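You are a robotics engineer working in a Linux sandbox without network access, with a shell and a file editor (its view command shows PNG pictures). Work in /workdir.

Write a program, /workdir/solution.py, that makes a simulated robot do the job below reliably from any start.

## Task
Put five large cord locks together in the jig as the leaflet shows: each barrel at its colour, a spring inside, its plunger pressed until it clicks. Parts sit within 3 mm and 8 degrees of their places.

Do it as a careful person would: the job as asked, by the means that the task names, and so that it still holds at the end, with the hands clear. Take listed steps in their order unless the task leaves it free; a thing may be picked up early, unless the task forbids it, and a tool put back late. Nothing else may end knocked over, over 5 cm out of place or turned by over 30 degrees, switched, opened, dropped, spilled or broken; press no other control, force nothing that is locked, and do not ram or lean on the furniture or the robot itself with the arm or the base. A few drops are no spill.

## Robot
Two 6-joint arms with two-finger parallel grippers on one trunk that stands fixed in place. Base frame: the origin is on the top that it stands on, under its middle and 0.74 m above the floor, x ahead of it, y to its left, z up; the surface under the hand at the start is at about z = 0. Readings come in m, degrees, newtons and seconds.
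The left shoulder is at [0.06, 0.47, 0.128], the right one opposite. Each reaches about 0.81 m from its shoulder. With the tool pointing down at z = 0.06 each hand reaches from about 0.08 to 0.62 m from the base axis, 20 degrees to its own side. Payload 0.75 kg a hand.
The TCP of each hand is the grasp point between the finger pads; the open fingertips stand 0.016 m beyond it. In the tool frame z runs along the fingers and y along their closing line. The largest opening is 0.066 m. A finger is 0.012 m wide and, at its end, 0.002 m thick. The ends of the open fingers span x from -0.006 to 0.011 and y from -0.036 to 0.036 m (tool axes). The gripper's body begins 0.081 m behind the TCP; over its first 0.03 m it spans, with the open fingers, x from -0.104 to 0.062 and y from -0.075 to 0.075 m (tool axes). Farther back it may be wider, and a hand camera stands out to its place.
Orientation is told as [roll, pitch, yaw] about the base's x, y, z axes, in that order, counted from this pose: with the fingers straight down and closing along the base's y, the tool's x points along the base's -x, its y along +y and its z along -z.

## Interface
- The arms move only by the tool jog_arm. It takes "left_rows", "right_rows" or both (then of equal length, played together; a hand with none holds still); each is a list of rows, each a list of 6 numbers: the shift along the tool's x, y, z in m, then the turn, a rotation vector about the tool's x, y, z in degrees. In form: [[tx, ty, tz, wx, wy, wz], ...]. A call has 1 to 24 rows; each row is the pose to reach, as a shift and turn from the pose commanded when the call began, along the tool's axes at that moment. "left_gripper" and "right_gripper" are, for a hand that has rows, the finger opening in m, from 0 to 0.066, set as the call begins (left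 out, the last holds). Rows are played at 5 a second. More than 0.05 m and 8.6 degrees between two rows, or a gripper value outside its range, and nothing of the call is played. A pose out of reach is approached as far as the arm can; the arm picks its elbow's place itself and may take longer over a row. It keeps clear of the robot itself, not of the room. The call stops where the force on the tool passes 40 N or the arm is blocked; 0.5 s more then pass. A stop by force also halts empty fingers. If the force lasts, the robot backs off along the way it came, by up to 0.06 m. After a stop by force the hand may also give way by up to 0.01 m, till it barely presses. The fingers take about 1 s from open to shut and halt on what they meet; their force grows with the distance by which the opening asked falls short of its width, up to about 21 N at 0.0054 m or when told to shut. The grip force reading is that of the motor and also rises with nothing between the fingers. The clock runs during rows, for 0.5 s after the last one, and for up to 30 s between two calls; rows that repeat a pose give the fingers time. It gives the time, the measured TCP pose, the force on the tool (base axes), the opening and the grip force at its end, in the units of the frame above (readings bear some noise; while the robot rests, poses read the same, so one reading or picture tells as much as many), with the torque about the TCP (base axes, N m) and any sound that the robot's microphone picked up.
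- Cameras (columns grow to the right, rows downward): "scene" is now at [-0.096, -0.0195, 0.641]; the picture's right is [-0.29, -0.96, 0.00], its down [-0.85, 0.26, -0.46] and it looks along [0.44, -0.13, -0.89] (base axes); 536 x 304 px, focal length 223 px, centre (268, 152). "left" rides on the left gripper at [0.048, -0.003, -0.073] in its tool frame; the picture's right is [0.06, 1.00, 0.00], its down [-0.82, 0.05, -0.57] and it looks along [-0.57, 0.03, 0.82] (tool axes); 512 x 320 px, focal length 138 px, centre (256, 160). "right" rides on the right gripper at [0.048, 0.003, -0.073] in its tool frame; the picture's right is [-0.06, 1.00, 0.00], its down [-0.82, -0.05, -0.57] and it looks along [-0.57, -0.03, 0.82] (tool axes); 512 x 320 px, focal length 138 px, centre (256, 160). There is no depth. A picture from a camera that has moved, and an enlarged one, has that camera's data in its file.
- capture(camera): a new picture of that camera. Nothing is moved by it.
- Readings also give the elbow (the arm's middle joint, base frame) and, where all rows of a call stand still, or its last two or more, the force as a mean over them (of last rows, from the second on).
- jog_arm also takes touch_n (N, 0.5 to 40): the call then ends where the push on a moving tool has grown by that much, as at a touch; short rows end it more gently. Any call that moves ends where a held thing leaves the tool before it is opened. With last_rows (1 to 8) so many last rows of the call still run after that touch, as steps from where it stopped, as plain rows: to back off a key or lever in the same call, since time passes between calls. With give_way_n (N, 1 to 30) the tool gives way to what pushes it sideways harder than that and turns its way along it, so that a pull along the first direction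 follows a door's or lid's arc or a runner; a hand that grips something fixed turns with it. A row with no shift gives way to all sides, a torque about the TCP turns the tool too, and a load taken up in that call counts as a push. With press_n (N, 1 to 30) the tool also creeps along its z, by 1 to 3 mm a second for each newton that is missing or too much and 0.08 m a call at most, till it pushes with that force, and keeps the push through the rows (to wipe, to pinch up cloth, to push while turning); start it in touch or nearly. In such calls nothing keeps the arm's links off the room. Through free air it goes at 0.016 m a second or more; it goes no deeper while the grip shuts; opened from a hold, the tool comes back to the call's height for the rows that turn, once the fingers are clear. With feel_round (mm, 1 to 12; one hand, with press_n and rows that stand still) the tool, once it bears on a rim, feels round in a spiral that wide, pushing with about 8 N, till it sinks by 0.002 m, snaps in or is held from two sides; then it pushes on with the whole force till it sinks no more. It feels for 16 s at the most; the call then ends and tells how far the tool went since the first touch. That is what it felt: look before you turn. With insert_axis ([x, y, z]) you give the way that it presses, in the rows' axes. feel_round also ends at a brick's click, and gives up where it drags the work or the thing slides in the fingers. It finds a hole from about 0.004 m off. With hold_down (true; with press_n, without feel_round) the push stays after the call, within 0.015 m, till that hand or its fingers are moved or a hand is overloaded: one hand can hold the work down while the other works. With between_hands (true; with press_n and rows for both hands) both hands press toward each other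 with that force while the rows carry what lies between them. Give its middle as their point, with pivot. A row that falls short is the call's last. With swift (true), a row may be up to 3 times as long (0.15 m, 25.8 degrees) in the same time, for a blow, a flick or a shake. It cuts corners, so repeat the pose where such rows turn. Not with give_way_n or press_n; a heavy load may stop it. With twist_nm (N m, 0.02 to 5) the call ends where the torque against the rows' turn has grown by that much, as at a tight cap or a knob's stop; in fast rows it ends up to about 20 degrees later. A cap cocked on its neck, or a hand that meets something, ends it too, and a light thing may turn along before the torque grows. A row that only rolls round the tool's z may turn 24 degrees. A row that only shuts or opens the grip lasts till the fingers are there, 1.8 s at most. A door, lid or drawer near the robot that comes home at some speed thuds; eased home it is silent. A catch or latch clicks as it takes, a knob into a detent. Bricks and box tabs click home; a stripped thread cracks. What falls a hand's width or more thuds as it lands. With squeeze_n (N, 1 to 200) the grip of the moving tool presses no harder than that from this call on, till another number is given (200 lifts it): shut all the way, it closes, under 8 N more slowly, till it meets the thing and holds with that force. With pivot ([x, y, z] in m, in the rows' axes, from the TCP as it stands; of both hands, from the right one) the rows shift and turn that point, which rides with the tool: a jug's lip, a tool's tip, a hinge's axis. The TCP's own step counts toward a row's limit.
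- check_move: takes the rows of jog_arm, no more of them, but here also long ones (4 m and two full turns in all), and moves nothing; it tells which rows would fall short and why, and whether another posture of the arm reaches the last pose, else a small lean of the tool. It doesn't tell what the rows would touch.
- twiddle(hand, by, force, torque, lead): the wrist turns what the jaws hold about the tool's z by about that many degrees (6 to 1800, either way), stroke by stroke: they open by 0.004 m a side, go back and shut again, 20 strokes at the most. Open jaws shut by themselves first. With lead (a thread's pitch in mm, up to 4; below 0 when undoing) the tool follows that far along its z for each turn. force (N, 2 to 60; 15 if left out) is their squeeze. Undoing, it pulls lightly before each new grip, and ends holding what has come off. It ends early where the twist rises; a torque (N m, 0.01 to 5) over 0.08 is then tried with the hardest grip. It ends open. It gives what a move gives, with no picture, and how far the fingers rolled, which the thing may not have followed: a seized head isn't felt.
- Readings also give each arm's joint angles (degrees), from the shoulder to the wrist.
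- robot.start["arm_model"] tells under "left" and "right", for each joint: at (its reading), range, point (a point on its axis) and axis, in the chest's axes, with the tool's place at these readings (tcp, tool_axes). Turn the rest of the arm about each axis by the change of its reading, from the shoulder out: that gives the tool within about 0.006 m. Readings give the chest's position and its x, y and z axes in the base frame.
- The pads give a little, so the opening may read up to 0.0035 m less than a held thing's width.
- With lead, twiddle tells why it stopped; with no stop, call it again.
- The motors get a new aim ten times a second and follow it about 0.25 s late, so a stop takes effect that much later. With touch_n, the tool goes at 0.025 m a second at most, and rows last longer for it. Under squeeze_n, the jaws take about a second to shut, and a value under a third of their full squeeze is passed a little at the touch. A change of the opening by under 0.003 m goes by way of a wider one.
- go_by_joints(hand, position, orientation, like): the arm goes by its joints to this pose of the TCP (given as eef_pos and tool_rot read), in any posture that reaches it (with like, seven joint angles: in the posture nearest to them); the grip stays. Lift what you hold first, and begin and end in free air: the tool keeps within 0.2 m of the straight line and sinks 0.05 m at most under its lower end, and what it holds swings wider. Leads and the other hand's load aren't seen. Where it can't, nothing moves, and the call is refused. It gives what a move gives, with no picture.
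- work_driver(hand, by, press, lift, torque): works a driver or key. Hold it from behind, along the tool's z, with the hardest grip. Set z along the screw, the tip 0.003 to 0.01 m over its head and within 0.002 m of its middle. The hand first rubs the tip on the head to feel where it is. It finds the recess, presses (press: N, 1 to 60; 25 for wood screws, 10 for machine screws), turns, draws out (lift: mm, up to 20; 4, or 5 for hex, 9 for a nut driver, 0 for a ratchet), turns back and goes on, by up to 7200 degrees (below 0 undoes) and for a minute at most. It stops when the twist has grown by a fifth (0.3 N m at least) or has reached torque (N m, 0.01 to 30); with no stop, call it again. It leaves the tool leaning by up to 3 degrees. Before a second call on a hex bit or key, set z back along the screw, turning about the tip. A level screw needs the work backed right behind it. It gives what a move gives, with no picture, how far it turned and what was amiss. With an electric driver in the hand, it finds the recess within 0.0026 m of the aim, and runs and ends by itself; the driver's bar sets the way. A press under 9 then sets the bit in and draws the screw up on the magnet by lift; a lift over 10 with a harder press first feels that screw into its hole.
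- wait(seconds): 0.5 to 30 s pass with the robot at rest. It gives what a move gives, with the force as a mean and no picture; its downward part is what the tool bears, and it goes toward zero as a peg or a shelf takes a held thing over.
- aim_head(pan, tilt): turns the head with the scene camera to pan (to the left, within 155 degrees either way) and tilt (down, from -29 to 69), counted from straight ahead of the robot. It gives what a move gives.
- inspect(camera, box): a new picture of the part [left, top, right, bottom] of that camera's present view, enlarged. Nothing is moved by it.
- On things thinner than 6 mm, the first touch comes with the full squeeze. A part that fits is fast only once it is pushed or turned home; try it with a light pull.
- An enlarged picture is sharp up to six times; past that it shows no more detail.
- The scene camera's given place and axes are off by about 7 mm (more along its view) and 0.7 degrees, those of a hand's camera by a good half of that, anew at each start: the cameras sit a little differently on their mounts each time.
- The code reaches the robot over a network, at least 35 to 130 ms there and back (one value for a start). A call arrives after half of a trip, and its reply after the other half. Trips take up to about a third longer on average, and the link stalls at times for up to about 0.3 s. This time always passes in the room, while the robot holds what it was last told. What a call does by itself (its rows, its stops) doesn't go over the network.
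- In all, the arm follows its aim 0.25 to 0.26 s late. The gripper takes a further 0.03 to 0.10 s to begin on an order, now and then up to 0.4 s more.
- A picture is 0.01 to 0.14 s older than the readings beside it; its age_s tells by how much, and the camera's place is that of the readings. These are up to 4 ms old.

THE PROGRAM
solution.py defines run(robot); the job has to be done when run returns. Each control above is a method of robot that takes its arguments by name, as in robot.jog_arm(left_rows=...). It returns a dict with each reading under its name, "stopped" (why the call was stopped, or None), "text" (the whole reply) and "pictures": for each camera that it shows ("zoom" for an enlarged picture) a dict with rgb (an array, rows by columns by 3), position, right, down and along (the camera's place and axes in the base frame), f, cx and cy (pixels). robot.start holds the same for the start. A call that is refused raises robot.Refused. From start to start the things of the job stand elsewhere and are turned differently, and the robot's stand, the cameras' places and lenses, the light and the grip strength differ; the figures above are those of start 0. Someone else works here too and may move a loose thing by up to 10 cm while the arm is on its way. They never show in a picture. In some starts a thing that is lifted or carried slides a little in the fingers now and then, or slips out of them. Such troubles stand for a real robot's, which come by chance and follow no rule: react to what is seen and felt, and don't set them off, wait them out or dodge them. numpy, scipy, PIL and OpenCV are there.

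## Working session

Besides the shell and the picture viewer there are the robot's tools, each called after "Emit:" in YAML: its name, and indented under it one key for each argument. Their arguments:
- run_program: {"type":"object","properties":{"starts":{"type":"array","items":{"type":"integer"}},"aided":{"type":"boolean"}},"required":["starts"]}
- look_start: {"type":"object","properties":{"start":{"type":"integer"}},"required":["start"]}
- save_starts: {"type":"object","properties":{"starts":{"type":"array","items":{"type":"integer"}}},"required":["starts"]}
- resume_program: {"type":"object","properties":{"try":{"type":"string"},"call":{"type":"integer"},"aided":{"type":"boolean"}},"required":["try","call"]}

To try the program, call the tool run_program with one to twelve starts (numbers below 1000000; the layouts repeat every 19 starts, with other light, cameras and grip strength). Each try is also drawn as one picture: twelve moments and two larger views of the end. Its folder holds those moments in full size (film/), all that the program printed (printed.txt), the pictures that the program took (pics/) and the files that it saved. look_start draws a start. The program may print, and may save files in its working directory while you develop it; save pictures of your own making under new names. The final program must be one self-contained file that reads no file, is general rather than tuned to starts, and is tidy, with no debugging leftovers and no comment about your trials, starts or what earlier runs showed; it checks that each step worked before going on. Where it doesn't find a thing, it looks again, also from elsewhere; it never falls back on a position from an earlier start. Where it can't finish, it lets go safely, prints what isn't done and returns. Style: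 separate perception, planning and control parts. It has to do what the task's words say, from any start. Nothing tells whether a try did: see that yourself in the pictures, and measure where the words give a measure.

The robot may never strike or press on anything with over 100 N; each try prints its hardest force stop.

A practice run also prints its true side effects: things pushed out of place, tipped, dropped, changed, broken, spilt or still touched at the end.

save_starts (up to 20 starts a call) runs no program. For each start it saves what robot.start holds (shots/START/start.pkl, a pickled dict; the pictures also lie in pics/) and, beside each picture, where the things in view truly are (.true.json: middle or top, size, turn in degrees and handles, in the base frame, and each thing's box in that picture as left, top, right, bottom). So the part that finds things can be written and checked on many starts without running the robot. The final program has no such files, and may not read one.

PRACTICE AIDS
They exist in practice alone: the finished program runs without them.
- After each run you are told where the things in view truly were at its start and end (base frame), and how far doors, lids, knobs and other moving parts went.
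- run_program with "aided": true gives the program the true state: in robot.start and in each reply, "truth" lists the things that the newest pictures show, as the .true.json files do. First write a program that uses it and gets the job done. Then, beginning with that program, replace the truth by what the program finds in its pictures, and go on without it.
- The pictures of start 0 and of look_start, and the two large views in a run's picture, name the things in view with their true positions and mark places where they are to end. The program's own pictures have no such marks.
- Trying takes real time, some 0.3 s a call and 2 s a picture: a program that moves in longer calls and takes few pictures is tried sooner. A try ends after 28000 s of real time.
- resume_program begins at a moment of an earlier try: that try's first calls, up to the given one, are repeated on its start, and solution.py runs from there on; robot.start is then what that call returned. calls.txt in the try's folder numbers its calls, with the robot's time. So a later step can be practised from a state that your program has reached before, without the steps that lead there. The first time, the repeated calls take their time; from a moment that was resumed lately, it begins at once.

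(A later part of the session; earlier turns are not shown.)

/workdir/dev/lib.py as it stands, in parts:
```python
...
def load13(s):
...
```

```bash
cd /workdir; cat src/30_view.py src/35_calib.py
```

```text
# ----------------------------------------------------------------------------------
# Perception: fitting shapes to the edges in a picture
# ----------------------------------------------------------------------------------

def camera_pose(picture):
    axes = np.array([picture[name] for name in ("right", "down", "along")]).T
    return pose(picture["position"], Rotation.from_matrix(axes).as_matrix())


class View:
    """A picture with its camera: `read` is where the robot puts it, `place` where it is."""

    def __init__(self, picture, rig, joints=None):
        self.rgb, self.f = np.asarray(picture["rgb"]), picture["f"]
        self.centre = np.array([picture["cx"], picture["cy"]]) - 0.5
        self.size = np.array(self.rgb.shape[1::-1])
        self.read, self.rig, self.joints = camera_pose(picture), rig, joints
        self.tone = cv2.GaussianBlur(16 * np.sqrt(self.rgb.astype(np.float32) + 8), (0, 0), 0.8)
        self.covered = np.zeros(self.rgb.shape[:2], np.uint8)
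        self.update()

    def update(self):
        self.place = self.rig.place(self.read, self.joints)
        self.back = inverse(self.place)

    def part(self, pixel, reach):
        """The same view, cut down to the surroundings of a pixel."""
        low = np.clip(np.round(pixel - reach), 0, self.size - 8).astype(int)
        high = np.clip(np.round(pixel + reach), low + 8, self.size).astype(int)
        part, window = copy.copy(self), (slice(low[1], high[1]), slice(low[0], high[0]))
        part.rgb, part.tone, part.covered = self.rgb[window], self.tone[window], self.covered[window]
        part.centre, part.size = self.centre - low, high - low
        return part

    def pixels(self, points):
        local = carry(self.back, points)
        return local[..., :2] / np.maximum(local[..., 2:], MM) * self.f + self.centre

    def ground(self, pixels, z=0.0):
        """Where the sight lines of these pixels come down to the height z."""
        slopes = (np.asarray(pixels) - self.centre) / self.f
        rays = np.insert(slopes, 2, 1.0, axis=-1) @ self.place[:3, :3].T
        eye = self.place[:3, 3]
        return eye + rays * (z - eye[2]) / np.minimum(rays[..., 2:], -1e-3)

    def scale(self, T):
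        """Pixels to a metre at this pose."""
        return self.f / norm(T[:3, 3] - self.place[:3, 3])

    def cover(self, shape, T, margin=1.0 * MM):
        """Leave out what lies behind this shape."""
        width = int(min(2 * margin * self.scale(T) + 3, 60))
        for lump in shape.lumps:
            corners = np.clip(self.pixels(carry(T, lump)), -9000, 9000)
            hull = cv2.convexHull(np.round(corners).astype(np.int32))
            cv2.fillConvexPoly(self.covered, hull, 1)
            cv2.polylines(self.covered, [hull], True, 1, width)

    def shows(self, pixels):
        inside = ((pixels > 3) & (pixels < self.size - 4)).all(-1)
        index = np.where(inside[..., None], pixels + 0.5, 0).astype(int)
        return inside & (self.covered[index[..., 1], index[..., 0]] == 0)

    def sample(self, image, pixels):
        grid = pixels.astype(np.float32).reshape(len(pixels), -1, 2)
        values = cv2.remap(image, grid, None, cv2.INTER_LINEAR, borderMode=cv2.BORDER_REPLICATE)
        return values.reshape(*pixels.shape[:-1], -1)

    def outline(self, shape, T):
        """The edge points of a shape that face the camera, their pixels and their normals."""
        seen = shape.seen(carry(inverse(T), self.place[:3, 3]))
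        points = shape.points[seen]
        pixels = self.pixels(carry(T, points))
        tangents = unit(self.pixels(carry(T, points + 1e-4 * shape.tangents[seen])) - pixels)
        return points, pixels, tangents[:, ::-1] * (1, -1)

    def steps(self, pixels, normals, reach):
        """The steps in colour along each normal: how far off they lie, and how strong."""
        offsets = np.arange(-reach - 1, reach + 1.01, 0.5)
        across = offsets[None, :, None, None] * normals[:, None, None]
        along = np.array([-2.0, 0, 2])[:, None] * (normals[:, ::-1] * (-1, 1))[:, None, None]
        profile = self.sample(self.tone, pixels[:, None, None] + across + along).mean(2)
        slope = norm(profile[:, 2:] - profile[:, :-2])
        a, b, c = slope[:, :-2], slope[:, 1:-1], slope[:, 2:]
        peak = (b > a) & (b >= c)
        where = offsets[2:-2] + 0.25 * (a - c) / np.minimum(a - 2 * b + c, -1e-6)
        return np.where(peak, where, 0), np.where(peak, b, 0)

    def motion(self, T, points, normals):
        """How fast edge points move along their normals as the pose is nudged."""
        local = carry(self.back @ T, points)
        depth = local[:, 2:]
        push = np.c_[normals, -(normals * local[:, :2] / depth).sum(1)] * self.f / depth
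        push = push @ (self.back @ T)[:3, :3]
        return np.c_[push, np.cross(points, push)]


class Fit(NamedTuple):
    pose: np.ndarray
    quality: float
    covariance: np.ndarray


def fit(view, shape, guess, slack, blurs=(4, 2.5, 1.5, 1), start=None, faint=5.0):
    """Pull a shape onto the picture's edges; slack tells how far it may be from the guess."""
    T, prior = guess if start is None else start, np.diag(slack ** -2.0)
    for blur in blurs:
        points, pixels, normals = view.outline(shape, T)
        shown = view.shows(pixels)
        if shown.sum() < 12:
            return Fit(guess, 0.0, np.diag(slack ** 2))
        points, pixels, normals = points[shown], pixels[shown], normals[shown]
        where, strength = view.steps(pixels, normals, int(3 * blur + 1))
        strength = strength ** 2 / (strength ** 2 + faint ** 2)
        for _ in range(6):
            gaps = where - ((view.pixels(carry(T, points)) - pixels) * normals).sum(1)[:, None]
            match = strength * np.exp(-0.5 * (gaps / blur) ** 2)
            total = match.sum(1)
            weight = total / (total + 0.2) * min(1, 100 / len(points)) / blur ** 4
            gap = (match * gaps).sum(1) / (total + 1e-9)
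            J = view.motion(T, points, normals)
            H = J.T @ (J * weight[:, None]) + prior
            T = T @ nudge(np.linalg.solve(H, J.T @ (weight * gap) - prior @ difference(guess, T)))
    return Fit(T, match.max(1).mean(), np.linalg.inv(H))


def edge_maps(tone, blur, faint):
    """For eight directions, how near each pixel is to an edge of that direction."""
    gx, gy = cv2.Sobel(tone, cv2.CV_32F, 1, 0) / 8, cv2.Sobel(tone, cv2.CV_32F, 0, 1) / 8
    xx, xy, yy = (cv2.GaussianBlur(v.sum(2), (0, 0), 1.0) for v in (gx * gx, gx * gy, gy * gy))
    disc = cv2.getStructuringElement(cv2.MORPH_ELLIPSE, (2 * int(blur) + 1,) * 2)
    maps = []
    for angle in np.arange(8) * np.pi / 4:
        power = np.maximum((xx - yy) * np.cos(angle) + 2 * xy * np.sin(angle), 0)
        edge = power / (power + faint ** 2) * (power / (xx + yy + 1e-6)) ** 2
        maps.append(cv2.GaussianBlur(cv2.dilate(edge.astype(np.float32), disc), (0, 0), blur / 2))
    return np.array(maps)


def search(view, shape, starts, reach, slack, blur=3.0, faint=5.0, keep=3):
    """Slide a shape from each start over a grid that reaches so far; the best fit."""
    step = 1.5 * blur / view.scale(starts[0])
    extent = norm(shape.points).max() + max(reach)
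    if view.size.max() > 600:
        view = view.part(view.pixels(starts[0][:3, 3]), 1.3 * extent * view.scale(starts[0]))
    maps = edge_maps(view.tone, blur, faint)
    counts = np.ceil(np.array(reach) / (step * np.array([1, 1, 2]))).astype(int)
    axes = [np.linspace(-r, r, 2 * n + 1) for r, n in zip(reach, counts)]
    shifts = np.stack(np.meshgrid(*axes), -1).reshape(-1, 3)
    found = []
    for T in starts:
        points, _, normals = view.outline(shape, T)
        every = slice(None, None, len(points) // 120 + 1)
        ways = np.round(np.arctan2(normals[every, 1], normals[every, 0]) * 8 / np.pi).astype(int) % 8
        pixels = view.pixels(carry(T, points[every]) + shifts[:, None])
        shown = view.shows(pixels)
        index = np.where(shown[..., None], pixels + 0.5, 0).astype(int)
        scores = np.where(shown, maps[ways, index[..., 1], index[..., 0]], 0.2).mean(1)
        found.append((scores.max(), pose(shifts[scores.argmax()]) @ T))
    found.sort(key=lambda item: -item[0])
    blurs = (1.3 * blur, blur, (blur + 1) / 2, 1.3, 1)
    fits = [fit(view, shape, T, slack, blurs, faint=faint) for _, T in found[:keep]]
    return max(fits, key=lambda f: f.quality)


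def turned(T, angles):
    """The pose turned about the vertical by each of these degrees."""
    return [pose(T[:3, 3], turn((0, 0, a * DEG)) @ T[:3, :3]) for a in angles]


# ----------------------------------------------------------------------------------
# Perception: where the cameras and the hands truly are
# ----------------------------------------------------------------------------------

class Chain:
    """The six joints of an arm, from the robot's own model of it."""

    def __init__(self, start, side):
        model = start["arm_model"][side]
        self.used = [i for i, (low, high) in enumerate(model["range"]) if high > low]
        self.home, self.limits = (np.array(model[key])[self.used] * DEG for key in ("at", "range"))
        self.points = np.array(model["point"])[self.used] + start["chest position"]
        self.axes = unit(np.array(model["axis"])[self.used])
        axes = Rotation.from_matrix(np.array(model["tool_axes"]).T).as_matrix()
        self.tool = pose(np.add(model["tcp"], start["chest position"]), axes)
        self.shoulder = self.points[1]

    def walk(self, joints):
        """The tool's pose, and each joint's point and axis."""
        R, shift, points, axes = np.eye(3), np.zeros(3), [], []
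        for point, axis, angle in zip(self.points, self.axes, joints - self.home):
            points.append(R @ point + shift)
            axes.append(R @ axis)
            R = R @ turn(axis * angle)
            shift = points[-1] - R @ point
        return pose(shift, R) @ self.tool, np.array(points), np.array(axes)

    def forward(self, joints):
        return self.walk(joints)[0]

    def jacobian(self, joints):
        T, points, axes = self.walk(joints)
        return T, np.c_[np.cross(axes, T[:3, 3] - points), axes].T

    def solve(self, target, joints=None):
        """The joint angles for a pose of the tool, or None."""
        if joints is None:
            joints = self.home.copy()
            now, then = (T[:2, 3] - self.shoulder[:2] for T in (self.tool, target))
            swing = wrap(np.arctan2(then[1], then[0]) - np.arctan2(now[1], now[0]))
            joints[0] += swing * self.axes[0, 2]
            joints[5] += wrap(yaw_of(target) - yaw_of(self.tool) - swing) * np.sign(self.axes[5, 2])
        for _ in range(40):
            T, J = self.jacobian(joints)
            gap = np.r_[target[:3, 3] - T[:3, 3], turn_vector(target[:3, :3] @ T[:3, :3].T)]
            if abs(gap).max() < 1e-6:
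                return wrap(joints)
            step = np.linalg.solve(J.T @ J + 1e-7 * np.eye(6), J.T @ gap)
            joints = joints + step * min(1, 0.3 / abs(step).max())
            joints[2] = max(joints[2], self.limits[2, 0])
        return None

    def levers(self, joints):
        """About how hard the arm's own weight turns each joint."""
        T, points, axes = self.walk(joints)
        masses = np.array([points[2], (points[2] + points[4]) / 2, (points[4] + T[:3, 3]) / 2])
        borne = np.array([[1, 1, 1], [1, 1, 1], [0, 1, 1], [0, 0, 1], [0, 0, 1], [0, 0, 0]])
        arms = ((borne * (0.25, 0.35, 0.4))[..., None] * (masses - points[:, None])).sum(1)
        return axes[:, 1] * arms[:, 0] - axes[:, 0] * arms[:, 1]


class Rig:
    """A camera's flaws: how it sits and, on an arm, the joints' offsets and their sag."""

    def __init__(self, chain=None):
        self.chain = chain
        if chain is None:
            slack = spread((7, 7, 12), 0.8)
        else:
            slack = np.r_[spread((3, 3, 6), 0.6), np.full(6, 2.5 * DEG), np.full(4, 5 * DEG)]
        self.flaws, self.expected = np.zeros(len(slack)), np.zeros(len(slack))
        self.trust = np.diag(slack ** -2.0)

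    def offsets(self, joints, flaws=None):
        flaws = self.flaws if flaws is None else flaws
        return flaws[6:12] + np.r_[0, flaws[12:], 0] * self.chain.levers(joints)

    def correction(self, joints, flaws=None):
        """What leads from a pose as read to the true one."""
        true = self.chain.forward(joints + self.offsets(joints, flaws))
        return true @ inverse(self.chain.forward(joints))

    def place(self, read, joints, flaws=None):
        flaws = self.flaws if flaws is None else flaws
        seated = read @ nudge(flaws[:6])
        return seated if self.chain is None else self.correction(joints, flaws) @ seated


class Sighting(NamedTuple):
    rig: Rig
    read: np.ndarray
    joints: np.ndarray
    landmark: object
    seen: np.ndarray
    weight: np.ndarray


class Calibration:
    """Finds the flaws that make all sightings agree on things standing on the table."""

    def __init__(self, rigs):
        self.rigs, self.sightings, self.landmarks = rigs, [], {}

    def add(self, view, landmark, found):
        covariance = 2 * found.covariance + np.diag(spread(0.3, 0.15) ** 2)
        weight = np.linalg.inv(np.linalg.cholesky(covariance))
        seen = view.back @ found.pose
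        self.sightings.append(Sighting(view.rig, view.read, view.joints, landmark, seen, weight))
        self.landmarks.setdefault(landmark, np.r_[found.pose[:2, 3], yaw_of(found.pose)])

    def pose_of(self, landmark):
        x, y, yaw = self.landmarks[landmark]
        return flat(x, y, 0, yaw)

    @staticmethod
    def misfit(s, values):
        place = s.rig.place(s.read, s.joints, values[3:])
        return s.weight @ difference(place @ s.seen, flat(values[0], values[1], 0, values[2]))

    def solve(self, rounds=3):
        blocks = {**{rig: rig.flaws for rig in self.rigs}, **self.landmarks}
        ends = np.cumsum([len(block) for block in blocks.values()])
        slots = {key: np.arange(end - len(blocks[key]), end) for key, end in zip(blocks, ends)}
        for _ in range(rounds):
            H, pull = np.eye(ends[-1]), np.zeros(ends[-1])
            for rig in self.rigs:
                H[np.ix_(slots[rig], slots[rig])] += rig.trust
                pull[slots[rig]] += rig.trust @ (rig.expected - rig.flaws)
            for s in self.sightings:
                values = np.r_[blocks[s.landmark], s.rig.flaws]
                slot = np.r_[slots[s.landmark], slots[s.rig]]
                misfit = self.misfit(s, values)
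                J = np.array([self.misfit(s, values + d) - misfit
                              for d in 1e-5 * np.eye(len(values))]) / 1e-5
                belief = 1 / np.sqrt(1 + misfit @ misfit / 9)
                H[np.ix_(slot, slot)] += belief * J @ J.T
                pull[slot] -= belief * J @ misfit
            step = np.linalg.solve(H, pull)
            for key, block in blocks.items():
                block += step[slots[key]]
```

```bash
cd /workdir; cat src/40_find.py src/50_control.py
```

```text
# ----------------------------------------------------------------------------------
# Perception: finding the things on the table
# ----------------------------------------------------------------------------------

# Log ratios red to green and green to blue, less those of the table. Metal counts as white.
TINTS = {"red": (0.85, -0.35), "yellow": (0.05, 0.75), "green": (-0.7, 0.05),
         "blue": (-0.65, -0.8), "white": (-0.17, -0.26)}
TABLE = np.array([(x, y, 0) for x in np.linspace(0.08, 0.45, 20) for y in np.linspace(-0.35, 0.35, 30)])


def chroma(rgb):
    logs = np.log(cv2.GaussianBlur(rgb, (0, 0), 1.0).astype(np.float32) + 12)
    return logs[..., :2] - logs[..., 1:]


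def table_tint(view):
    pixels = view.pixels(TABLE)
    return np.median(view.sample(chroma(view.rgb), pixels[view.shows(pixels)]), 0)


def colour_names(tints):
    """For each tint the index of its colour, or -1 for the table."""
    references = np.array([TINTS[colour] for colour in COLOURS], np.float32)
    along = tints @ unit(references).T
    best = along.argmax(-1)
    strength = along.max(-1) / norm(references)[best]
    white = COLOURS.index("white")
    best = np.where((best == COLOURS.index("blue")) & (strength < 0.6), white, best)
    best = np.where((best == white) & (along[..., white] > 0.62), COLOURS.index("blue"), best)
    return np.where(along.max(-1) > np.where(best == white, 0.13, 0.33), best, -1)


def silhouette(view, shape, T, window):
    mask = np.zeros(view.covered[window].shape, np.uint8)
    for lump in shape.lumps:
        corners = view.pixels(carry(T, lump)) - (window[1].start, window[0].start)
        cv2.fillConvexPoly(mask, cv2.convexHull(np.round(corners * 8).astype(np.int32)), 1, shift=3)
    return mask


def disc(size):
    return cv2.getStructuringElement(cv2.MORPH_ELLIPSE, (int(size) | 1,) * 2)


def filling(view, shape, T, mask):
    """How much better a mask fills a shape's silhouette than the band round it."""
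    band = 4 * MM * view.scale(T)
    corners = view.pixels(carry(T, np.concatenate(shape.lumps)))
    low = np.clip(corners.min(0) - band, 0, view.size - 2).astype(int)
    high = np.clip(corners.max(0) + band, low + 1, view.size).astype(int)
    window = slice(low[1], high[1]), slice(low[0], high[0])
    inside, free = silhouette(view, shape, T, window), view.covered[window] == 0
    round_it = cv2.dilate(inside, disc(2 * band)) - cv2.dilate(inside, disc(band / 2))
    within, outside = (mask[window][(area > 0) & free] for area in (inside, round_it))
    return within.sum() / max(len(within), 0.5 * inside.sum(), 1) - outside.sum() / max(len(outside), 1)


class Thing:
    def __init__(self, shape, colour, pose, quality=1.0):
        self.shape, self.colour, self.pose, self.quality = shape, colour, pose, quality


class Survey:
    """Finds things anywhere in a view of the table, first by colour and then by shape."""

    def __init__(self, view, tint):
        self.view = view
        self.tints = chroma(view.rgb) - tint
        self.names = colour_names(self.tints)
        self.slack = spread((10, 10, 2), (1, 1, 10))

    def block(self, shape, top):
        """The base or the plate: the long grey thing that this shape fits best."""
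        cell = 4 * MM
        grid = np.stack(np.meshgrid(np.arange(-0.1, 0.65, cell), np.arange(-0.5, 0.6, cell)), -1)
        pixels = self.view.pixels(np.insert(grid, 2, top * MM, -1))
        other = self.view.sample((self.names >= 0).astype(np.float32), pixels)[..., 0]
        half, peaks = shape.lumps[0][:, :2].max(0), []
        offsets = np.stack(np.meshgrid(*[np.arange(-36, 37) * cell] * 2), -1)
        for yaw in np.arange(0, 180, 4) * DEG:
            outside = (abs(offsets @ turn((0, 0, yaw))[:2, :2]) - half).max(-1)
            inner, rim = outside < 0, (outside > cell) & (outside < 4 * cell)
            score = cv2.filter2D(other, -1, (inner / inner.sum() - rim / rim.sum()).astype(np.float32))
            for row, column in np.argwhere((score == cv2.dilate(score, disc(15))) & (score > 0.35)):
                peaks.append((score[row, column], flat(*grid[row, column], 0, yaw)))
        places = []
        for _, T in sorted(peaks, key=lambda peak: -peak[0]):
            if all(norm(T[:2, 3] - P[:2, 3]) > 0.03 for P in places):
                places.append(T)
        fits = [search(self.view, shape, turned(T, way + np.arange(-3, 4)), (0.012, 0.012, 0),
                       spread((10, 10, 10), (1, 1, 3)), keep=2) for T in places[:4] for way in (0, 180)]
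        fits = [f for f in fits if f.quality > 0.35]
        return max(fits, key=lambda f: f.quality, default=None)

    def spots(self, mask, size):
        """The places where a patch of about this size stands out of a mask."""
        pixels = size * self.view.scale(pose(self.view.ground(self.view.size / 2)))
        inner, outer = (cv2.GaussianBlur(mask, (0, 0), pixels * s) for s in (0.3, 0.8))
        score = inner - outer
        peaks = (score == cv2.dilate(score, disc(pixels))) & (score > 0.22) & (inner > 0.5)
        return np.argwhere(peaks)[:, ::-1]

    def identify(self, shape, colour, mask, pixel):
        middle = shape.lumps[0][:, 2].max() / 2
        T = flat(*self.view.ground(pixel, middle)[:2])
        view = self.view.part(pixel, 45 * MM * self.view.scale(T))
        starts = turned(T, [0] if shape is SPRING else range(0, 180, 15))
        found = search(view, shape, starts, (7 * MM, 7 * MM, 0), self.slack, blur=1.5)
        fill = filling(self.view, shape, found.pose, mask)
        return Thing(shape, colour, levelled(found.pose), found.quality * fill)

    def parts(self, wanted):
        """Upright barrels, plungers and springs at the places that `wanted` allows, best first."""
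        found = []
        for index, colour in enumerate(COLOURS):
            mask = ((self.names == index) & (self.view.covered == 0)).astype(np.float32)
            kinds = [((BARREL, PLUNGER), 26 * MM)] + [((SPRING,), 14 * MM)] * (colour == "white")
            for shapes, size in kinds:
                for pixel in self.spots(mask, size):
                    if wanted(self.view.ground(pixel, 10 * MM)):
                        found += [self.identify(shape, colour, mask, pixel) for shape in shapes]
        things = []
        for thing in sorted(found, key=lambda t: -t.quality):
            apart = [norm(thing.pose[:2, 3] - t.pose[:2, 3]) for t in things]
            if thing.quality > 0.15 and min(apart, default=1) > 14 * MM:
                things.append(thing)
        self.found = found
        return things


# ----------------------------------------------------------------------------------
# Control: an arm with soft joints
# ----------------------------------------------------------------------------------

DOWN = pose(rotation=np.diag([-1.0, 1.0, -1.0]))


class Trouble(Exception):
    """A step did not work."""


class Arm:
    """Moves a hand to true poses, allowing for the arm's flaws, its sag and its friction."""

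    SLACK = np.array([0.8, 2.2, 1.3, 1.2, 1.2, 1.2]) * DEG

    def __init__(self, robot, side):
        self.robot, self.side = robot, side
        self.chain = Chain(robot.start, side)
        self.rig = Rig(self.chain)
        self.note(robot.start)
        self.command, self.lead = self.read, np.zeros(6)
        picture = robot.start["pictures"][side]
        self.mount = inverse(self.read) @ camera_pose(picture)
        self.lens = picture

    def note(self, reply):
        angles = Rotation.from_euler("xyz", reply[self.side + "_tool_rot"], degrees=True)
        self.read = pose(reply[self.side + "_eef_pos"], angles.as_matrix()) @ DOWN
        self.joints = np.array(reply[self.side + "_joint angles"])[self.chain.used] * DEG
        self.width = reply[self.side + "_grip_width"]
        self.force = np.array(reply[self.side + "_wrist_force"])
        self.reply = reply

    @property
    def tool(self):
        return self.rig.correction(self.joints) @ self.read

    def joints_for(self, target):
        """The joint readings at which the tool truly has this pose."""
        joints = self.chain.solve(target)
        if joints is None:
            raise Trouble(f"the {self.side} arm can't reach there")
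        return joints - self.rig.offsets(joints)

    def play(self, poses, opening=None, **options):
        """Command these poses in turn; false if the arm was stopped."""
        path = [self.command]
        for T in poses:
            begin = path[-1]
            step = difference(begin, T)
            count = int(max(norm(step[:3]) / 0.045, norm(step[3:]) / (8 * DEG))) + 1
            path += [begin @ nudge(step * (i + 1) / count) for i in range(count)]
        if opening is not None:
            options[self.side + "_gripper"] = opening
        for first in range(1, len(path), 24):
            piece = path[first:first + 24]
            rows = [difference(self.command, T) / (1, 1, 1, DEG, DEG, DEG) for T in piece]
            options[self.side + "_rows"] = np.round(rows, 6).tolist()
            self.note(self.robot.jog_arm(**options))
            self.command = piece[-1]
            if self.reply["stopped"]:
                self.command = self.read
                return False
        return True

    def way_to(self, goal):
        """Commands along a straight line, with the wrist turning the way that it can."""
        begin = self.chain.solve(self.command, self.joints)
        begin = self.joints if begin is None else begin
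        a, b = self.command[:3, 3], self.chain.forward(goal)[:3, 3]
        count = int(max(norm(b - a) / 0.04, abs(goal - begin).max() / (8 * DEG))) + 1
        return [pose(a + s * (b - a), self.chain.forward(begin + s * (goal - begin))[:3, :3])
                for s in np.arange(1, count + 1) / count]

    def move(self, target, hold=0, **options):
        path = self.way_to(self.joints_for(target) + self.lead)
        return self.play(path + path[-1:] * hold, **options)

    def land(self, target, **options):
        """Come onto a pose with every joint turning its usual way, so that friction repeats."""
        goal = self.joints_for(target) + self.lead
        J = self.chain.jacobian(goal)[1]
        back = np.linalg.solve(J, (0, 0, 10 * MM, 0, 0, 0))
        back = np.copysign(np.clip(abs(back), self.SLACK, 2 * self.SLACK), back)
        back[[0, 3, 5]] = self.SLACK[[0, 3, 5]] * (1, -np.sign(J[:3, 0] @ J[:3, 3]), 1)
        ending = [self.chain.forward(goal + share * back) for share in (1, 0.5, 0, 0, 0)]
        return self.play(self.way_to(goal + back) + ending, **options)

    def learn(self, target, gain):
        tool = self.tool
        gap = np.r_[target[:3, 3] - tool[:3, 3], turn_vector(target[:3, :3] @ tool[:3, :3].T)]
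        J = self.chain.jacobian(self.joints + self.rig.offsets(self.joints))[1]
        self.lead = np.clip(self.lead + gain * np.linalg.solve(J, gap), -6 * DEG, 6 * DEG)

    def settle(self, target, within, tries=8, **options):
        """Land until the tool is that near the pose, sideways; false if it never is."""
        for attempt in range(tries):
            self.land(target, **options)
            gap = self.tool[:3, 3] - target[:3, 3]
            angle = norm(difference(target, self.tool)[3:])
            miss = max(norm(gap[:2]), abs(gap[2]) / 3, angle * 0.04)
            if miss < within:
                return True
            self.learn(target, 1.0 if miss > 2.5 * MM and attempt < 2 else 0.5)
        return False

    def look(self, points=None, margin=0.0):
        """A picture from the hand's camera, enlarged round these points."""
        box = None
        if points is not None:
            box = zoom_box(View(self.lens, self.rig, self.joints), self.read @ self.mount, points, margin)
        return snapshot(self.robot, self.side, box, self.rig, self.joints)


def zoom_box(view, read, points, margin):
    """The part of a camera's picture that holds these points, at most six times enlarged."""
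    view.read = read
    view.update()
    pixels = np.clip(view.pixels(points), 0, view.size)
    pad = margin * view.scale(pose(np.mean(points, 0)))
    low, high = pixels.min(0) - pad, pixels.max(0) + pad
    size = view.size * np.clip(((high - low) / view.size).max(), 1 / 6, 1)
    corner = np.clip((low + high - size) / 2, 0, view.size - size)
    return np.round(np.r_[corner, corner + size]).astype(int).tolist()


def snapshot(robot, camera, box, rig, joints=None):
    if box is None:
        return View(robot.capture(camera=camera)["pictures"][camera], rig, joints)
    return View(robot.inspect(camera=camera, box=box)["pictures"]["zoom"], rig, joints)
```

```bash
cd /workdir; cat dev/lib.py dev/x_survey.py dev/x_data.py dev/det1.py dev/build.sh
```

```text
import glob,pickle,sys,time
for f in sorted(glob.glob('/workdir/src/[0-5]*.py')): exec(open(f).read())
sys.path.insert(0,'/workdir/dev'); from mont import mont
np.set_printoptions(precision=2,suppress=True,linewidth=200)
class Fixed:
    def __init__(s,T): s.T=T
    def place(s,*a): return s.T
def mkview(l,rig=None):
    R=l['read']; pic=dict(rgb=l['rgb'],f=l['f'],cx=l['c'][0]+.5,cy=l['c'][1]+.5,position=R[:3,3],right=R[:3,0],down=R[:3,1],along=R[:3,2])
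    return View(pic,rig or Fixed(l['place']),l.get('joints'))
def draw(v,shape,T,s=1,img=None,col=(0,255,0),gamma=0.7):
    im=cv2.resize(((v.rgb[:,:,::-1]/255.)**gamma*255).astype(np.uint8),None,fx=s,fy=s,interpolation=cv2.INTER_CUBIC) if img is None else img
    _,px,_=v.outline(shape,T); sh=v.shows(px)
    for u,k in zip((px+0.5)*s-0.5,sh):
        if abs(u).max()<1e4: cv2.circle(im,tuple(np.round(u*8).astype(int)),5,col if k else (0,0,255),-1,cv2.LINE_AA,3)
    return im
def bundle(views,Ts,make,th,free,scales=(3,2,1.5,1,1,1),faint=5,slack=spread(10,1.0),guess=None,per=None):
    th=dict(th); T0=list(guess or Ts); Ts=list(Ts); W=np.diag(slack**-2.)
    for sc in scales:
      for rep in range(3):
        A=np.eye(len(free))*1; b=np.zeros(len(free)); keep=[]; rs=[]
        def shapes(i):
            mk=(lambda t:make(t,per[i])) if per else make
            S=mk(th); Ds=[]
            for k in free:
                for e in (0.003,-0.003):
                    S2=mk({**th,k:th[k]+e})
                    if len(S2.points)==len(S.points): break
                Ds.append((S2.points-S.points)/e)
            return S,Ds
        if not per: S,Ds=shapes(0)
        for i,(v,T) in enumerate(zip(views,Ts)):
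            if per: S,Ds=shapes(i)
            seen=S.seen(carry(inverse(T),v.place[:3,3])); P,uv,n=v.outline(S,T); ok=v.shows(uv); P,uv,n=P[ok],uv[ok],n[ok]
            J=v.motion(T,P,n); D=np.array([(J[:,:3]*d[seen][ok]).sum(1) for d in Ds]).T
            pos,st=v.steps(uv,n,int(3*sc+1)); st=st**2/(st**2+faint**2)
            w=st*np.exp(-0.5*(pos/sc)**2); tot=w.sum(1); mu=(w*pos).sum(1)/(tot+1e-9); wt=tot/(tot+0.2)/sc**2
            H=np.linalg.inv(J.T@(J*wt[:,None])+W); g=J.T@(wt*mu)-W@difference(T0[i],T); B=J.T@(D*wt[:,None])
            A+=D.T@(D*wt[:,None])-B.T@H@B; b+=D.T@(wt*mu)-B.T@H@g; keep.append((H,g,B)); rs.append(mu[tot>0.3])
        d=np.linalg.solve(A,b)
        for k,x in zip(free,d): th[k]+=x
        Ts=[T@nudge(H@(g-B@d)) for T,(H,g,B) in zip(Ts,keep)]
      print(sc,round(np.concatenate(rs).std(),3),{k:round(float(th[k]),2) for k in free})
    print('sd',np.sqrt(np.diag(np.linalg.inv(A))))
    return Ts,th
def load12(tag,dirs=('runs/012_start1','runs/012_start8')):
    out=[]
    for d in dirs:
        L,st,fl,TR=pickle.load(open('/workdir/'+d+'/log.pkl','rb')); rigs={}
        for s in fl: rigs[s]=Rig(Chain(st,s)); rigs[s].flaws=fl[s]
        out+=[(mkview(l,rigs[l['side']]),l,d) for l in L if any(t in l['tag'] for t in tag.split(','))]
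    return out
def crop(im,v,T,s,size=260,z=0.016):
    c=((v.pixels(carry(T,(0,0,z)))+.5)*s).astype(int); im=cv2.copyMakeBorder(im,size,size,size,size,0); c=np.clip(c,0,np.array(im.shape[1::-1])-2*size)
    return im[c[1]+size//2:c[1]+size//2+size,c[0]+size//2:c[0]+size//2+size]
def load13(s):
    whole,tiles,tr=pickle.load(open(f'/workdir/runs/013_start{s}/log.pkl','rb'))
    img=np.zeros((304*4,536*4,3),np.uint8)
    for b,p in tiles: img[b[1]*4:b[3]*4,b[0]*4:b[2]*4]=p['rgb']
    b,p=tiles[0]; pic=dict(p,rgb=img[160:160+912],cx=p['cx']+b[0]*4,cy=p['cy'])
    st=pickle.load(open(f'/workdir/shots/{s%19}/start.pkl','rb'))
    import json
    TR=list(tr)
    for f in glob.glob(f'/workdir/shots/{s%19}/pics/*.true.json'):
        for t in json.load(open(f))['things']:
            if not any(u['centre']==t['centre'] for u in TR): TR.append(t)
    return View(pic,Rig()),TR
S13=(19,20,22,23,26,28,29,31,33,37)
import pickle
def run(robot):
    A={s:Arm(robot,s) for s in ('left','right')}
    for s,g in (('left',1),('right',-1)): A[s].move(flat(0.2,g*0.45,0.25)@DOWN)
    robot.aim_head(pan=0,tilt=60); robot.wait(seconds=1)
    r=robot.capture(camera='scene'); whole=r['pictures']['scene']; out=[]
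    for j in range(0,3):
        for i in range(4):
            box=[134*i,40+76*j,134*(i+1),40+76*(j+1)]
            out.append((box,robot.inspect(camera='scene',box=box)['pictures']['zoom']))
    pickle.dump((whole,out,r['truth']),open('log.pkl','wb'))
import pickle
LOG=[]
def truth(robot,name):
    return [flat(*t['centre'][:2],0,t['yaw']*DEG) for t in TR if t['name']==name]
def viewpoint(point,yaw,lean,roll,dist,x=0.02):
    R=turn((0,0,yaw*DEG))@DOWN[:3,:3]@turn((0,lean*DEG,0))@turn((roll*DEG,0,0))
    return pose(np.array(point)-R@(x,0,dist),R)
def ok(a,T):
    q=a.chain.solve(T)
    return q is not None and q[2]>20*DEG and abs(q[5])<160*DEG
def keep(tag,a,v,T=None):
    LOG.append(dict(tag=tag,side=a.side,rgb=v.rgb,f=v.f,c=v.centre,read=v.read,joints=v.joints,width=a.width,T=T,mount=a.mount))
def run(robot):
    global TR
    np.set_printoptions(precision=1,suppress=True,linewidth=200)
    A={s:Arm(robot,s) for s in ('left','right')}
    park={s:flat(0.25,g*0.42,0.25)@DOWN for s,g in (('left',1),('right',-1))}
    for s in A: A[s].move(park[s])
    robot.aim_head(pan=0,tilt=62); robot.wait(seconds=1)
    r=robot.capture(camera='scene'); TR=r['truth']; scene=[r['pictures']['scene']]
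    cal=Calibration([a.rig for a in A.values()])
    Tp=truth(robot,'nest plate')[0]; Tb=truth(robot,'jig base')[0]
    cal.landmarks['plate']=np.r_[Tp[:2,3],yaw_of(Tp)]
    box=lambda a,b,h: np.concatenate([oblong(a,b,z) for z in (0,h)])*MM
    for s,a in A.items():
        g=1 if s=='left' else -1
        for k,(yaw,lean,roll,d,dy) in enumerate([(0,0,0,.1,0.03),(-45,-15,0,.1,0.03),(-90,-20,0,.1,0.03),(-135,0,15,.12,0.05),(0,-20,15,.09,0),(0,15,-15,.12,0.05),(45,10,-15,.1,0.05),(90,15,0,.1,0.05)]):
            T=viewpoint(Tp[:3,3]+(0,g*dy,0.014),g*yaw,lean,g*roll,d)
            if not ok(a,T): continue
            a.land(T)
            Tp=cal.pose_of('plate')
            v=a.look(carry(Tp,box(117,23.5,14)),0.025)
            f=search(v,PLATE,turned(Tp,range(-6,7,2)),(.025,.025,.012),spread(20,5),4,10)
            print(s,k,round(f.quality,2),difference(Tp,f.pose)/spread(1,1),'lag',(a.tool[:3,3]-T[:3,3])/MM); keep('plate',a,v,Tp)
            if f.quality>0.4: cal.add(v,'plate',f); cal.solve()
        print(a.rig.flaws/np.r_[spread(1,1),[DEG]*10])
        for w in (0.066,0.045,0.025,0.008):
            a.play([a.command]*6,opening=w)
            v=snapshot(robot,s,[156,105,356,230],a.rig,a.joints); keep('fingers',a,v)
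        a.play([a.command]*2,opening=0.066)
        for k,(yaw,lean,roll,d,dy) in enumerate([(0,0,0,.11,0.03),(-45,-20,0,.1,0.03),(-90,-25,0,.08,0.08),(0,-35,15,.09,0),(-150,-10,25,.12,0.05)]):
            T=viewpoint(Tb[:3,3]+(0,g*dy,0.018),g*yaw,lean,g*roll,d)
            if not ok(a,T): continue
            a.land(T); keep('base',a,a.look(carry(Tb,box(125,37.5,18)),0.01),Tb)
            if k in (1,2,3):
                P=Tb@flat(0.103*np.sign(-g*Tb[1,0])*-1,0)
                keep('pin',a,a.look(carry(P,box(20,20,38)),0.005),Tb)
        names=['red lock barrel','white lock barrel','yellow lock barrel','large coil spring'] if s=='left' else ['red lock plunger','white lock plunger','yellow lock plunger']
        for n in names:
            for P in [P for P in truth(robot,n) if ok(a,viewpoint(P[:3,3],0,0,0,0.1))][:1]:
                a.move(pose(a.tool[:3,3]*(1,1,0)+(0,0,0.13),a.tool[:3,:3]))
                for k,(yaw,lean,d,x) in enumerate([(0,0,.06,.04),(0,0,.045,0.0),(-60,-15,.06,0),(60,-30,.07,0.0)]):
                    T=viewpoint(P[:3,3]+(0,0,0.025),g*yaw,lean,0,d,x)
                    if not ok(a,T): continue
                    a.settle(T,0.003,2); keep(n,a,a.look(carry(P,box(14,14,32) if 'lock' in n else box(6,6,15)),0.006),P)
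        a.move(pose(a.tool[:3,3]*(1,1,0)+(0,0,0.15),a.tool[:3,:3])); a.move(park[s])
    pickle.dump((LOG,robot.start,{s:a.rig.flaws for s,a in A.items()},TR),open('log.pkl','wb'))
exec(open('/workdir/dev/lib.py').read())
N={id(BARREL):'barrel',id(PLUNGER):'plunger',id(SPRING):'spring'}
for s in (S13 if len(sys.argv)<2 else map(int,sys.argv[1:])):
    t0=time.time(); v,TR=load13(s); S=Survey(v,table_tint(v)); cal=Calibration([v.rig]); o=''
    fs=[]
    for sh,top,n in ((BASE,18,'jig base'),(PLATE,14,'nest plate')):
        f=S.block(sh,top); t=[t for t in TR if t['name']==n][0]; cal.add(v,n,f); fs.append((sh,f))
        o+=f"{n} q{f.quality:.2f} {difference(flat(*t['centre'][:2],0,t['yaw']*DEG),f.pose)/spread(1,1)} "
    for sh,f in fs: v.cover(sh,f.pose)
    cal.solve(); v.update(); t1=time.time()
    P=S.parts(lambda p:-0.05<p[0]<0.6 and -0.55<p[1]<0.6)
    print(s,o,round(t1-t0,1),round(time.time()-t1,1)); good=[];bad=[];es=[]
    for p in P:
        nm='large coil spring' if p.shape is SPRING else f'{p.colour} lock {N[id(p.shape)]}'
        t=min(TR,key=lambda t:norm(p.pose[:2,3]-t['centre'][:2])); d=p.pose[:2,3]-t['centre'][:2]
        rival=max([q.quality for q in S.found if q.shape is not p.shape and norm(q.pose[:2,3]-p.pose[:2,3])<.014],default=0)
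        if t['name']==nm and norm(d)<0.025:
            good.append(f"{p.colour[0]}{N[id(p.shape)][0]}{p.quality*100:.0f}/{rival*100:.0f}"); es.append(np.r_[d/MM,0 if p.shape is SPRING else wrap(yaw_of(p.pose)/DEG-t['yaw'],180)])
        else: bad.append(f"{nm}{p.quality:.2f}@{p.pose[:2,3]}"+(f"={t['name']}" if norm(d)<.03 else ''))
    es=np.array(es); print('  ',len(good),' '.join(good),es.mean(0),es.std(0)); print('   other:',*bad)
#!/bin/bash
# usage: build.sh [extra files...]  -> solution.py
cd /workdir; cat src/[0-5]*.py "$@" > solution.py; python3 -c "import ast;ast.parse(open('solution.py').read())"
```

View /workdir/start0/pics/000_scene.png

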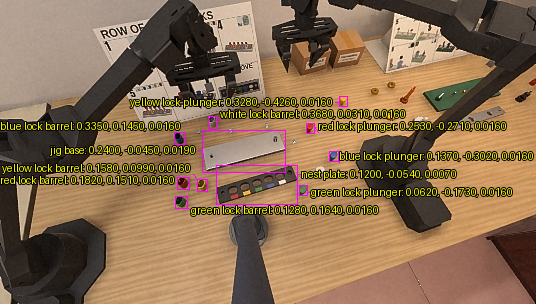

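```bash
cd /workdir; ls runs; ls runs/013_start19 runs/013_start19/pics | head -40; cat dev/lay.py dev/mt.py dev/mont.py; python3 -c "
import json
d=json.load(open('shots/0/pics/000_scene.true.json'))
for t in d['things']: print(t)
" | head -30; ls shots/0 shots/0/pics
```

```text
002_start1
003_start1
004_start1
005_start1
006_start1
007_start1
007_start5
008_start1
008_start5
009_start1
009_start5
010_start1
010_start5
011_start1
011_start5
012_start1
012_start8
013_start19
013_start20
013_start22
013_start23
013_start26
013_start28
013_start29
013_start31
013_start33
013_start37
runs/013_start19:
calls.txt
film
film.png
log.pkl
pics
printed.txt
solution.py

runs/013_start19/pics:
000_left.json
000_left.png
000_right.json
000_right.png
000_scene.json
000_scene.png
006_scene.json
006_scene.png
007_zoom.json
007_zoom.png
008_zoom.json
008_zoom.png
009_zoom.json
009_zoom.png
010_zoom.json
010_zoom.png
011_zoom.json
011_zoom.png
012_zoom.json
012_zoom.png
013_zoom.json
013_zoom.png
014_zoom.json
014_zoom.png
015_zoom.json
015_zoom.png
016_zoom.json
016_zoom.png
017_zoom.json
017_zoom.png
import json,pickle,cv2,numpy as np
ims=[]
for s in range(19):
    d=pickle.load(open(f'shots/{s}/start.pkl','rb'))
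    im=d['pictures']['scene']['rgb'][:,:,::-1].copy(); cv2.putText(im,str(s),(5,25),0,0.8,(0,255,255),2); ims.append(im)
    T={}
    for c in ('scene','left','right'):
        for t in json.load(open(f'shots/{s}/pics/000_{c}.true.json'))['things']:
            T[(t['name'],tuple(t['centre']))]=t
    print(s, d['left_eef_pos'], d['right_eef_pos'], d['head pan, tilt'], 'f',[d['pictures'][c]['f'] for c in ('scene','left','right')], [d['pictures'][c]['rgb'].shape for c in ('scene','left','right')])
    print('   '+'; '.join(f"{t['name'].replace('lock ','').replace('large coil ','')} {t['centre'][0]:.2f},{t['centre'][1]:.2f},{t['centre'][2]:.3f} {t['yaw']:.0f}"+(f" tilt{t['tilt']}" if t['tilt'] else '') for k,t in sorted(T.items(),key=lambda kv: kv[0][0].split()[-1])))
ims.append(ims[0]*0); ims.append(ims[0]*0)
cv2.imwrite('dev/a.png',np.vstack([np.hstack(ims[i:i+3]) for i in range(0,12,3)]))
cv2.imwrite('dev/b.png',np.vstack([np.hstack(ims[i:i+3]) for i in range(12,21,3)]))
import sys,pickle,cv2; sys.path.insert(0,'/workdir/dev')
from mont import mont
L=pickle.load(open(sys.argv[1]+'/log.pkl','rb'))[0]
S=[(i,l) for i,l in enumerate(L) if any(t in l['tag'] for t in sys.argv[2].split(','))]
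if len(sys.argv)>3: S=eval('S['+sys.argv[3]+']')
cv2.imwrite('dev/m.png',mont([cv2.resize(l['rgb'][:,:,::-1],None,fx=.75,fy=.75,interpolation=cv2.INTER_AREA) for i,l in S],4,[f"{i} {l['tag']} {l['f']:.0f}" for i,l in S]))
import sys,pickle,cv2,numpy as np,glob
def mont(ims,cols=3,names=None,w=None):
    h=max(i.shape[0] for i in ims); w=max(i.shape[1] for i in ims)
    out=[]
    for k,i in enumerate(ims):
        c=np.zeros((h,w,3),np.uint8); c[:i.shape[0],:i.shape[1]]=i
        if names: cv2.putText(c,str(names[k]),(4,16),0,0.5,(0,255,255),1)
        out.append(c)
    while len(out)%cols: out.append(out[0]*0)
    return np.vstack([np.hstack(out[i:i+cols]) for i in range(0,len(out),cols)])
if __name__=='__main__':
    d=sorted(glob.glob('runs/*'))[-1] if len(sys.argv)<2 or sys.argv[1]=='-' else sys.argv[1]
    L=pickle.load(open(d+'/log.pkl','rb'))
    if len(sys.argv)>2: L=eval('L['+sys.argv[2]+']')
    cv2.imwrite('dev/m.png',mont([l[3]['rgb'][:,:,::-1] for l in L],3,[l[0] for l in L]))
{'name': 'jig base', 'centre': [0.24, -0.045, 0.019], 'size': [0.25, 0.075, 0.038], 'yaw': -90.0, 'tilt': 0, 'foot_top_z': [0.0, 0.038], 'box': [202, 130, 285, 172]}
{'name': 'nest plate', 'centre': [0.12, -0.054, 0.007], 'size': [0.234, 0.047, 0.014], 'yaw': -89.0, 'tilt': 0, 'foot_top_z': [0.0, 0.014], 'box': [216, 165, 297, 204]}
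{'name': 'red lock barrel', 'centre': [0.182, 0.151, 0.016], 'size': [0.026, 0.02, 0.032], 'yaw': 144.0, 'tilt': 0, 'foot_top_z': [0.0, 0.032], 'box': [177, 177, 189, 189]}
{'name': 'large coil spring', 'centre': [0.35, 0.082, 0.008], 'size': [0.012, 0.012, 0.015], 'yaw': -84.0, 'tilt': 0, 'foot_top_z': [0.0, 0.015]}
{'name': 'yellow lock barrel', 'centre': [0.158, 0.099, 0.016], 'size': [0.026, 0.02, 0.032], 'yaw': 151.0, 'tilt': 0, 'foot_top_z': [0.0, 0.032], 'box': [197, 179, 207, 191]}
{'name': 'large coil spring', 'centre': [0.323, -0.018, 0.008], 'size': [0.012, 0.012, 0.015], 'yaw': -85.0, 'tilt': 0, 'foot_top_z': [0.0, 0.015]}
{'name': 'green lock barrel', 'centre': [0.128, 0.164, 0.016], 'size': [0.026, 0.02, 0.032], 'yaw': -31.0, 'tilt': 0, 'foot_top_z': [0.0, 0.032], 'box': [175, 196, 187, 208]}
{'name': 'large coil spring', 'centre': [0.311, -0.14, 0.008], 'size': [0.012, 0.012, 0.015], 'yaw': -177.0, 'tilt': 0, 'foot_top_z': [0.0, 0.015]}
{'name': 'blue lock barrel', 'centre': [0.335, 0.145, 0.016], 'size': [0.026, 0.02, 0.032], 'yaw': 176.0, 'tilt': 0, 'foot_top_z': [0.0, 0.032], 'box': [174, 132, 184, 144]}
{'name': 'large coil spring', 'centre': [0.36, -0.12, 0.008], 'size': [0.012, 0.012, 0.015], 'yaw': 12.0, 'tilt': 0, 'foot_top_z': [0.0, 0.015]}
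{'name': 'white lock barrel', 'centre': [0.368, 0.031, 0.016], 'size': [0.026, 0.02, 0.032], 'yaw': -17.0, 'tilt': 0, 'foot_top_z': [0.0, 0.032], 'box': [208, 116, 216, 128]}
{'name': 'large coil spring', 'centre': [0.225, -0.207, 0.008], 'size': [0.012, 0.012, 0.015], 'yaw': -74.0, 'tilt': 0, 'foot_top_z': [0.0, 0.015]}
{'name': 'red lock plunger', 'centre': [0.253, -0.271, 0.016], 'size': [0.026, 0.02, 0.031], 'yaw': -54.0, 'tilt': 0, 'foot_top_z': [0.0, 0.031], 'box': [306, 123, 314, 133]}
{'name': 'yellow lock plunger', 'centre': [0.328, -0.426, 0.016], 'size': [0.026, 0.02, 0.031], 'yaw': -58.0, 'tilt': 0, 'foot_top_z': [0.0, 0.031], 'box': [339, 96, 347, 106]}
{'name': 'green lock plunger', 'centre': [0.062, -0.173, 0.016], 'size': [0.026, 0.02, 0.031], 'yaw': -48.0, 'tilt': 0, 'foot_top_z': [0.0, 0.031], 'box': [299, 185, 307, 195]}
{'name': 'blue lock plunger', 'centre': [0.137, -0.302, 0.016], 'size': [0.026, 0.02, 0.031], 'yaw': -51.0, 'tilt': 0, 'foot_top_z': [0.0, 0.031], 'box': [329, 151, 338, 161]}
shots/0:
pics
start.pkl

shots/0/pics:
000_left.json
000_left.png
000_left.true.json
000_right.json
000_right.png
000_right.true.json
000_scene.json
000_scene.png
000_scene.true.json
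```

```bash
cd /workdir; python3 dev/mt.py runs/012_start1 lock,spring; python3 - <<'E'
exec(open('/workdir/dev/lib.py').read())
v,TR=load13(37)
cv2.imwrite('dev/a.png',cv2.resize(v.rgb[:,:,::-1],None,fx=.75,fy=.75,interpolation=cv2.INTER_AREA))
E
```

```text
(no output)
```

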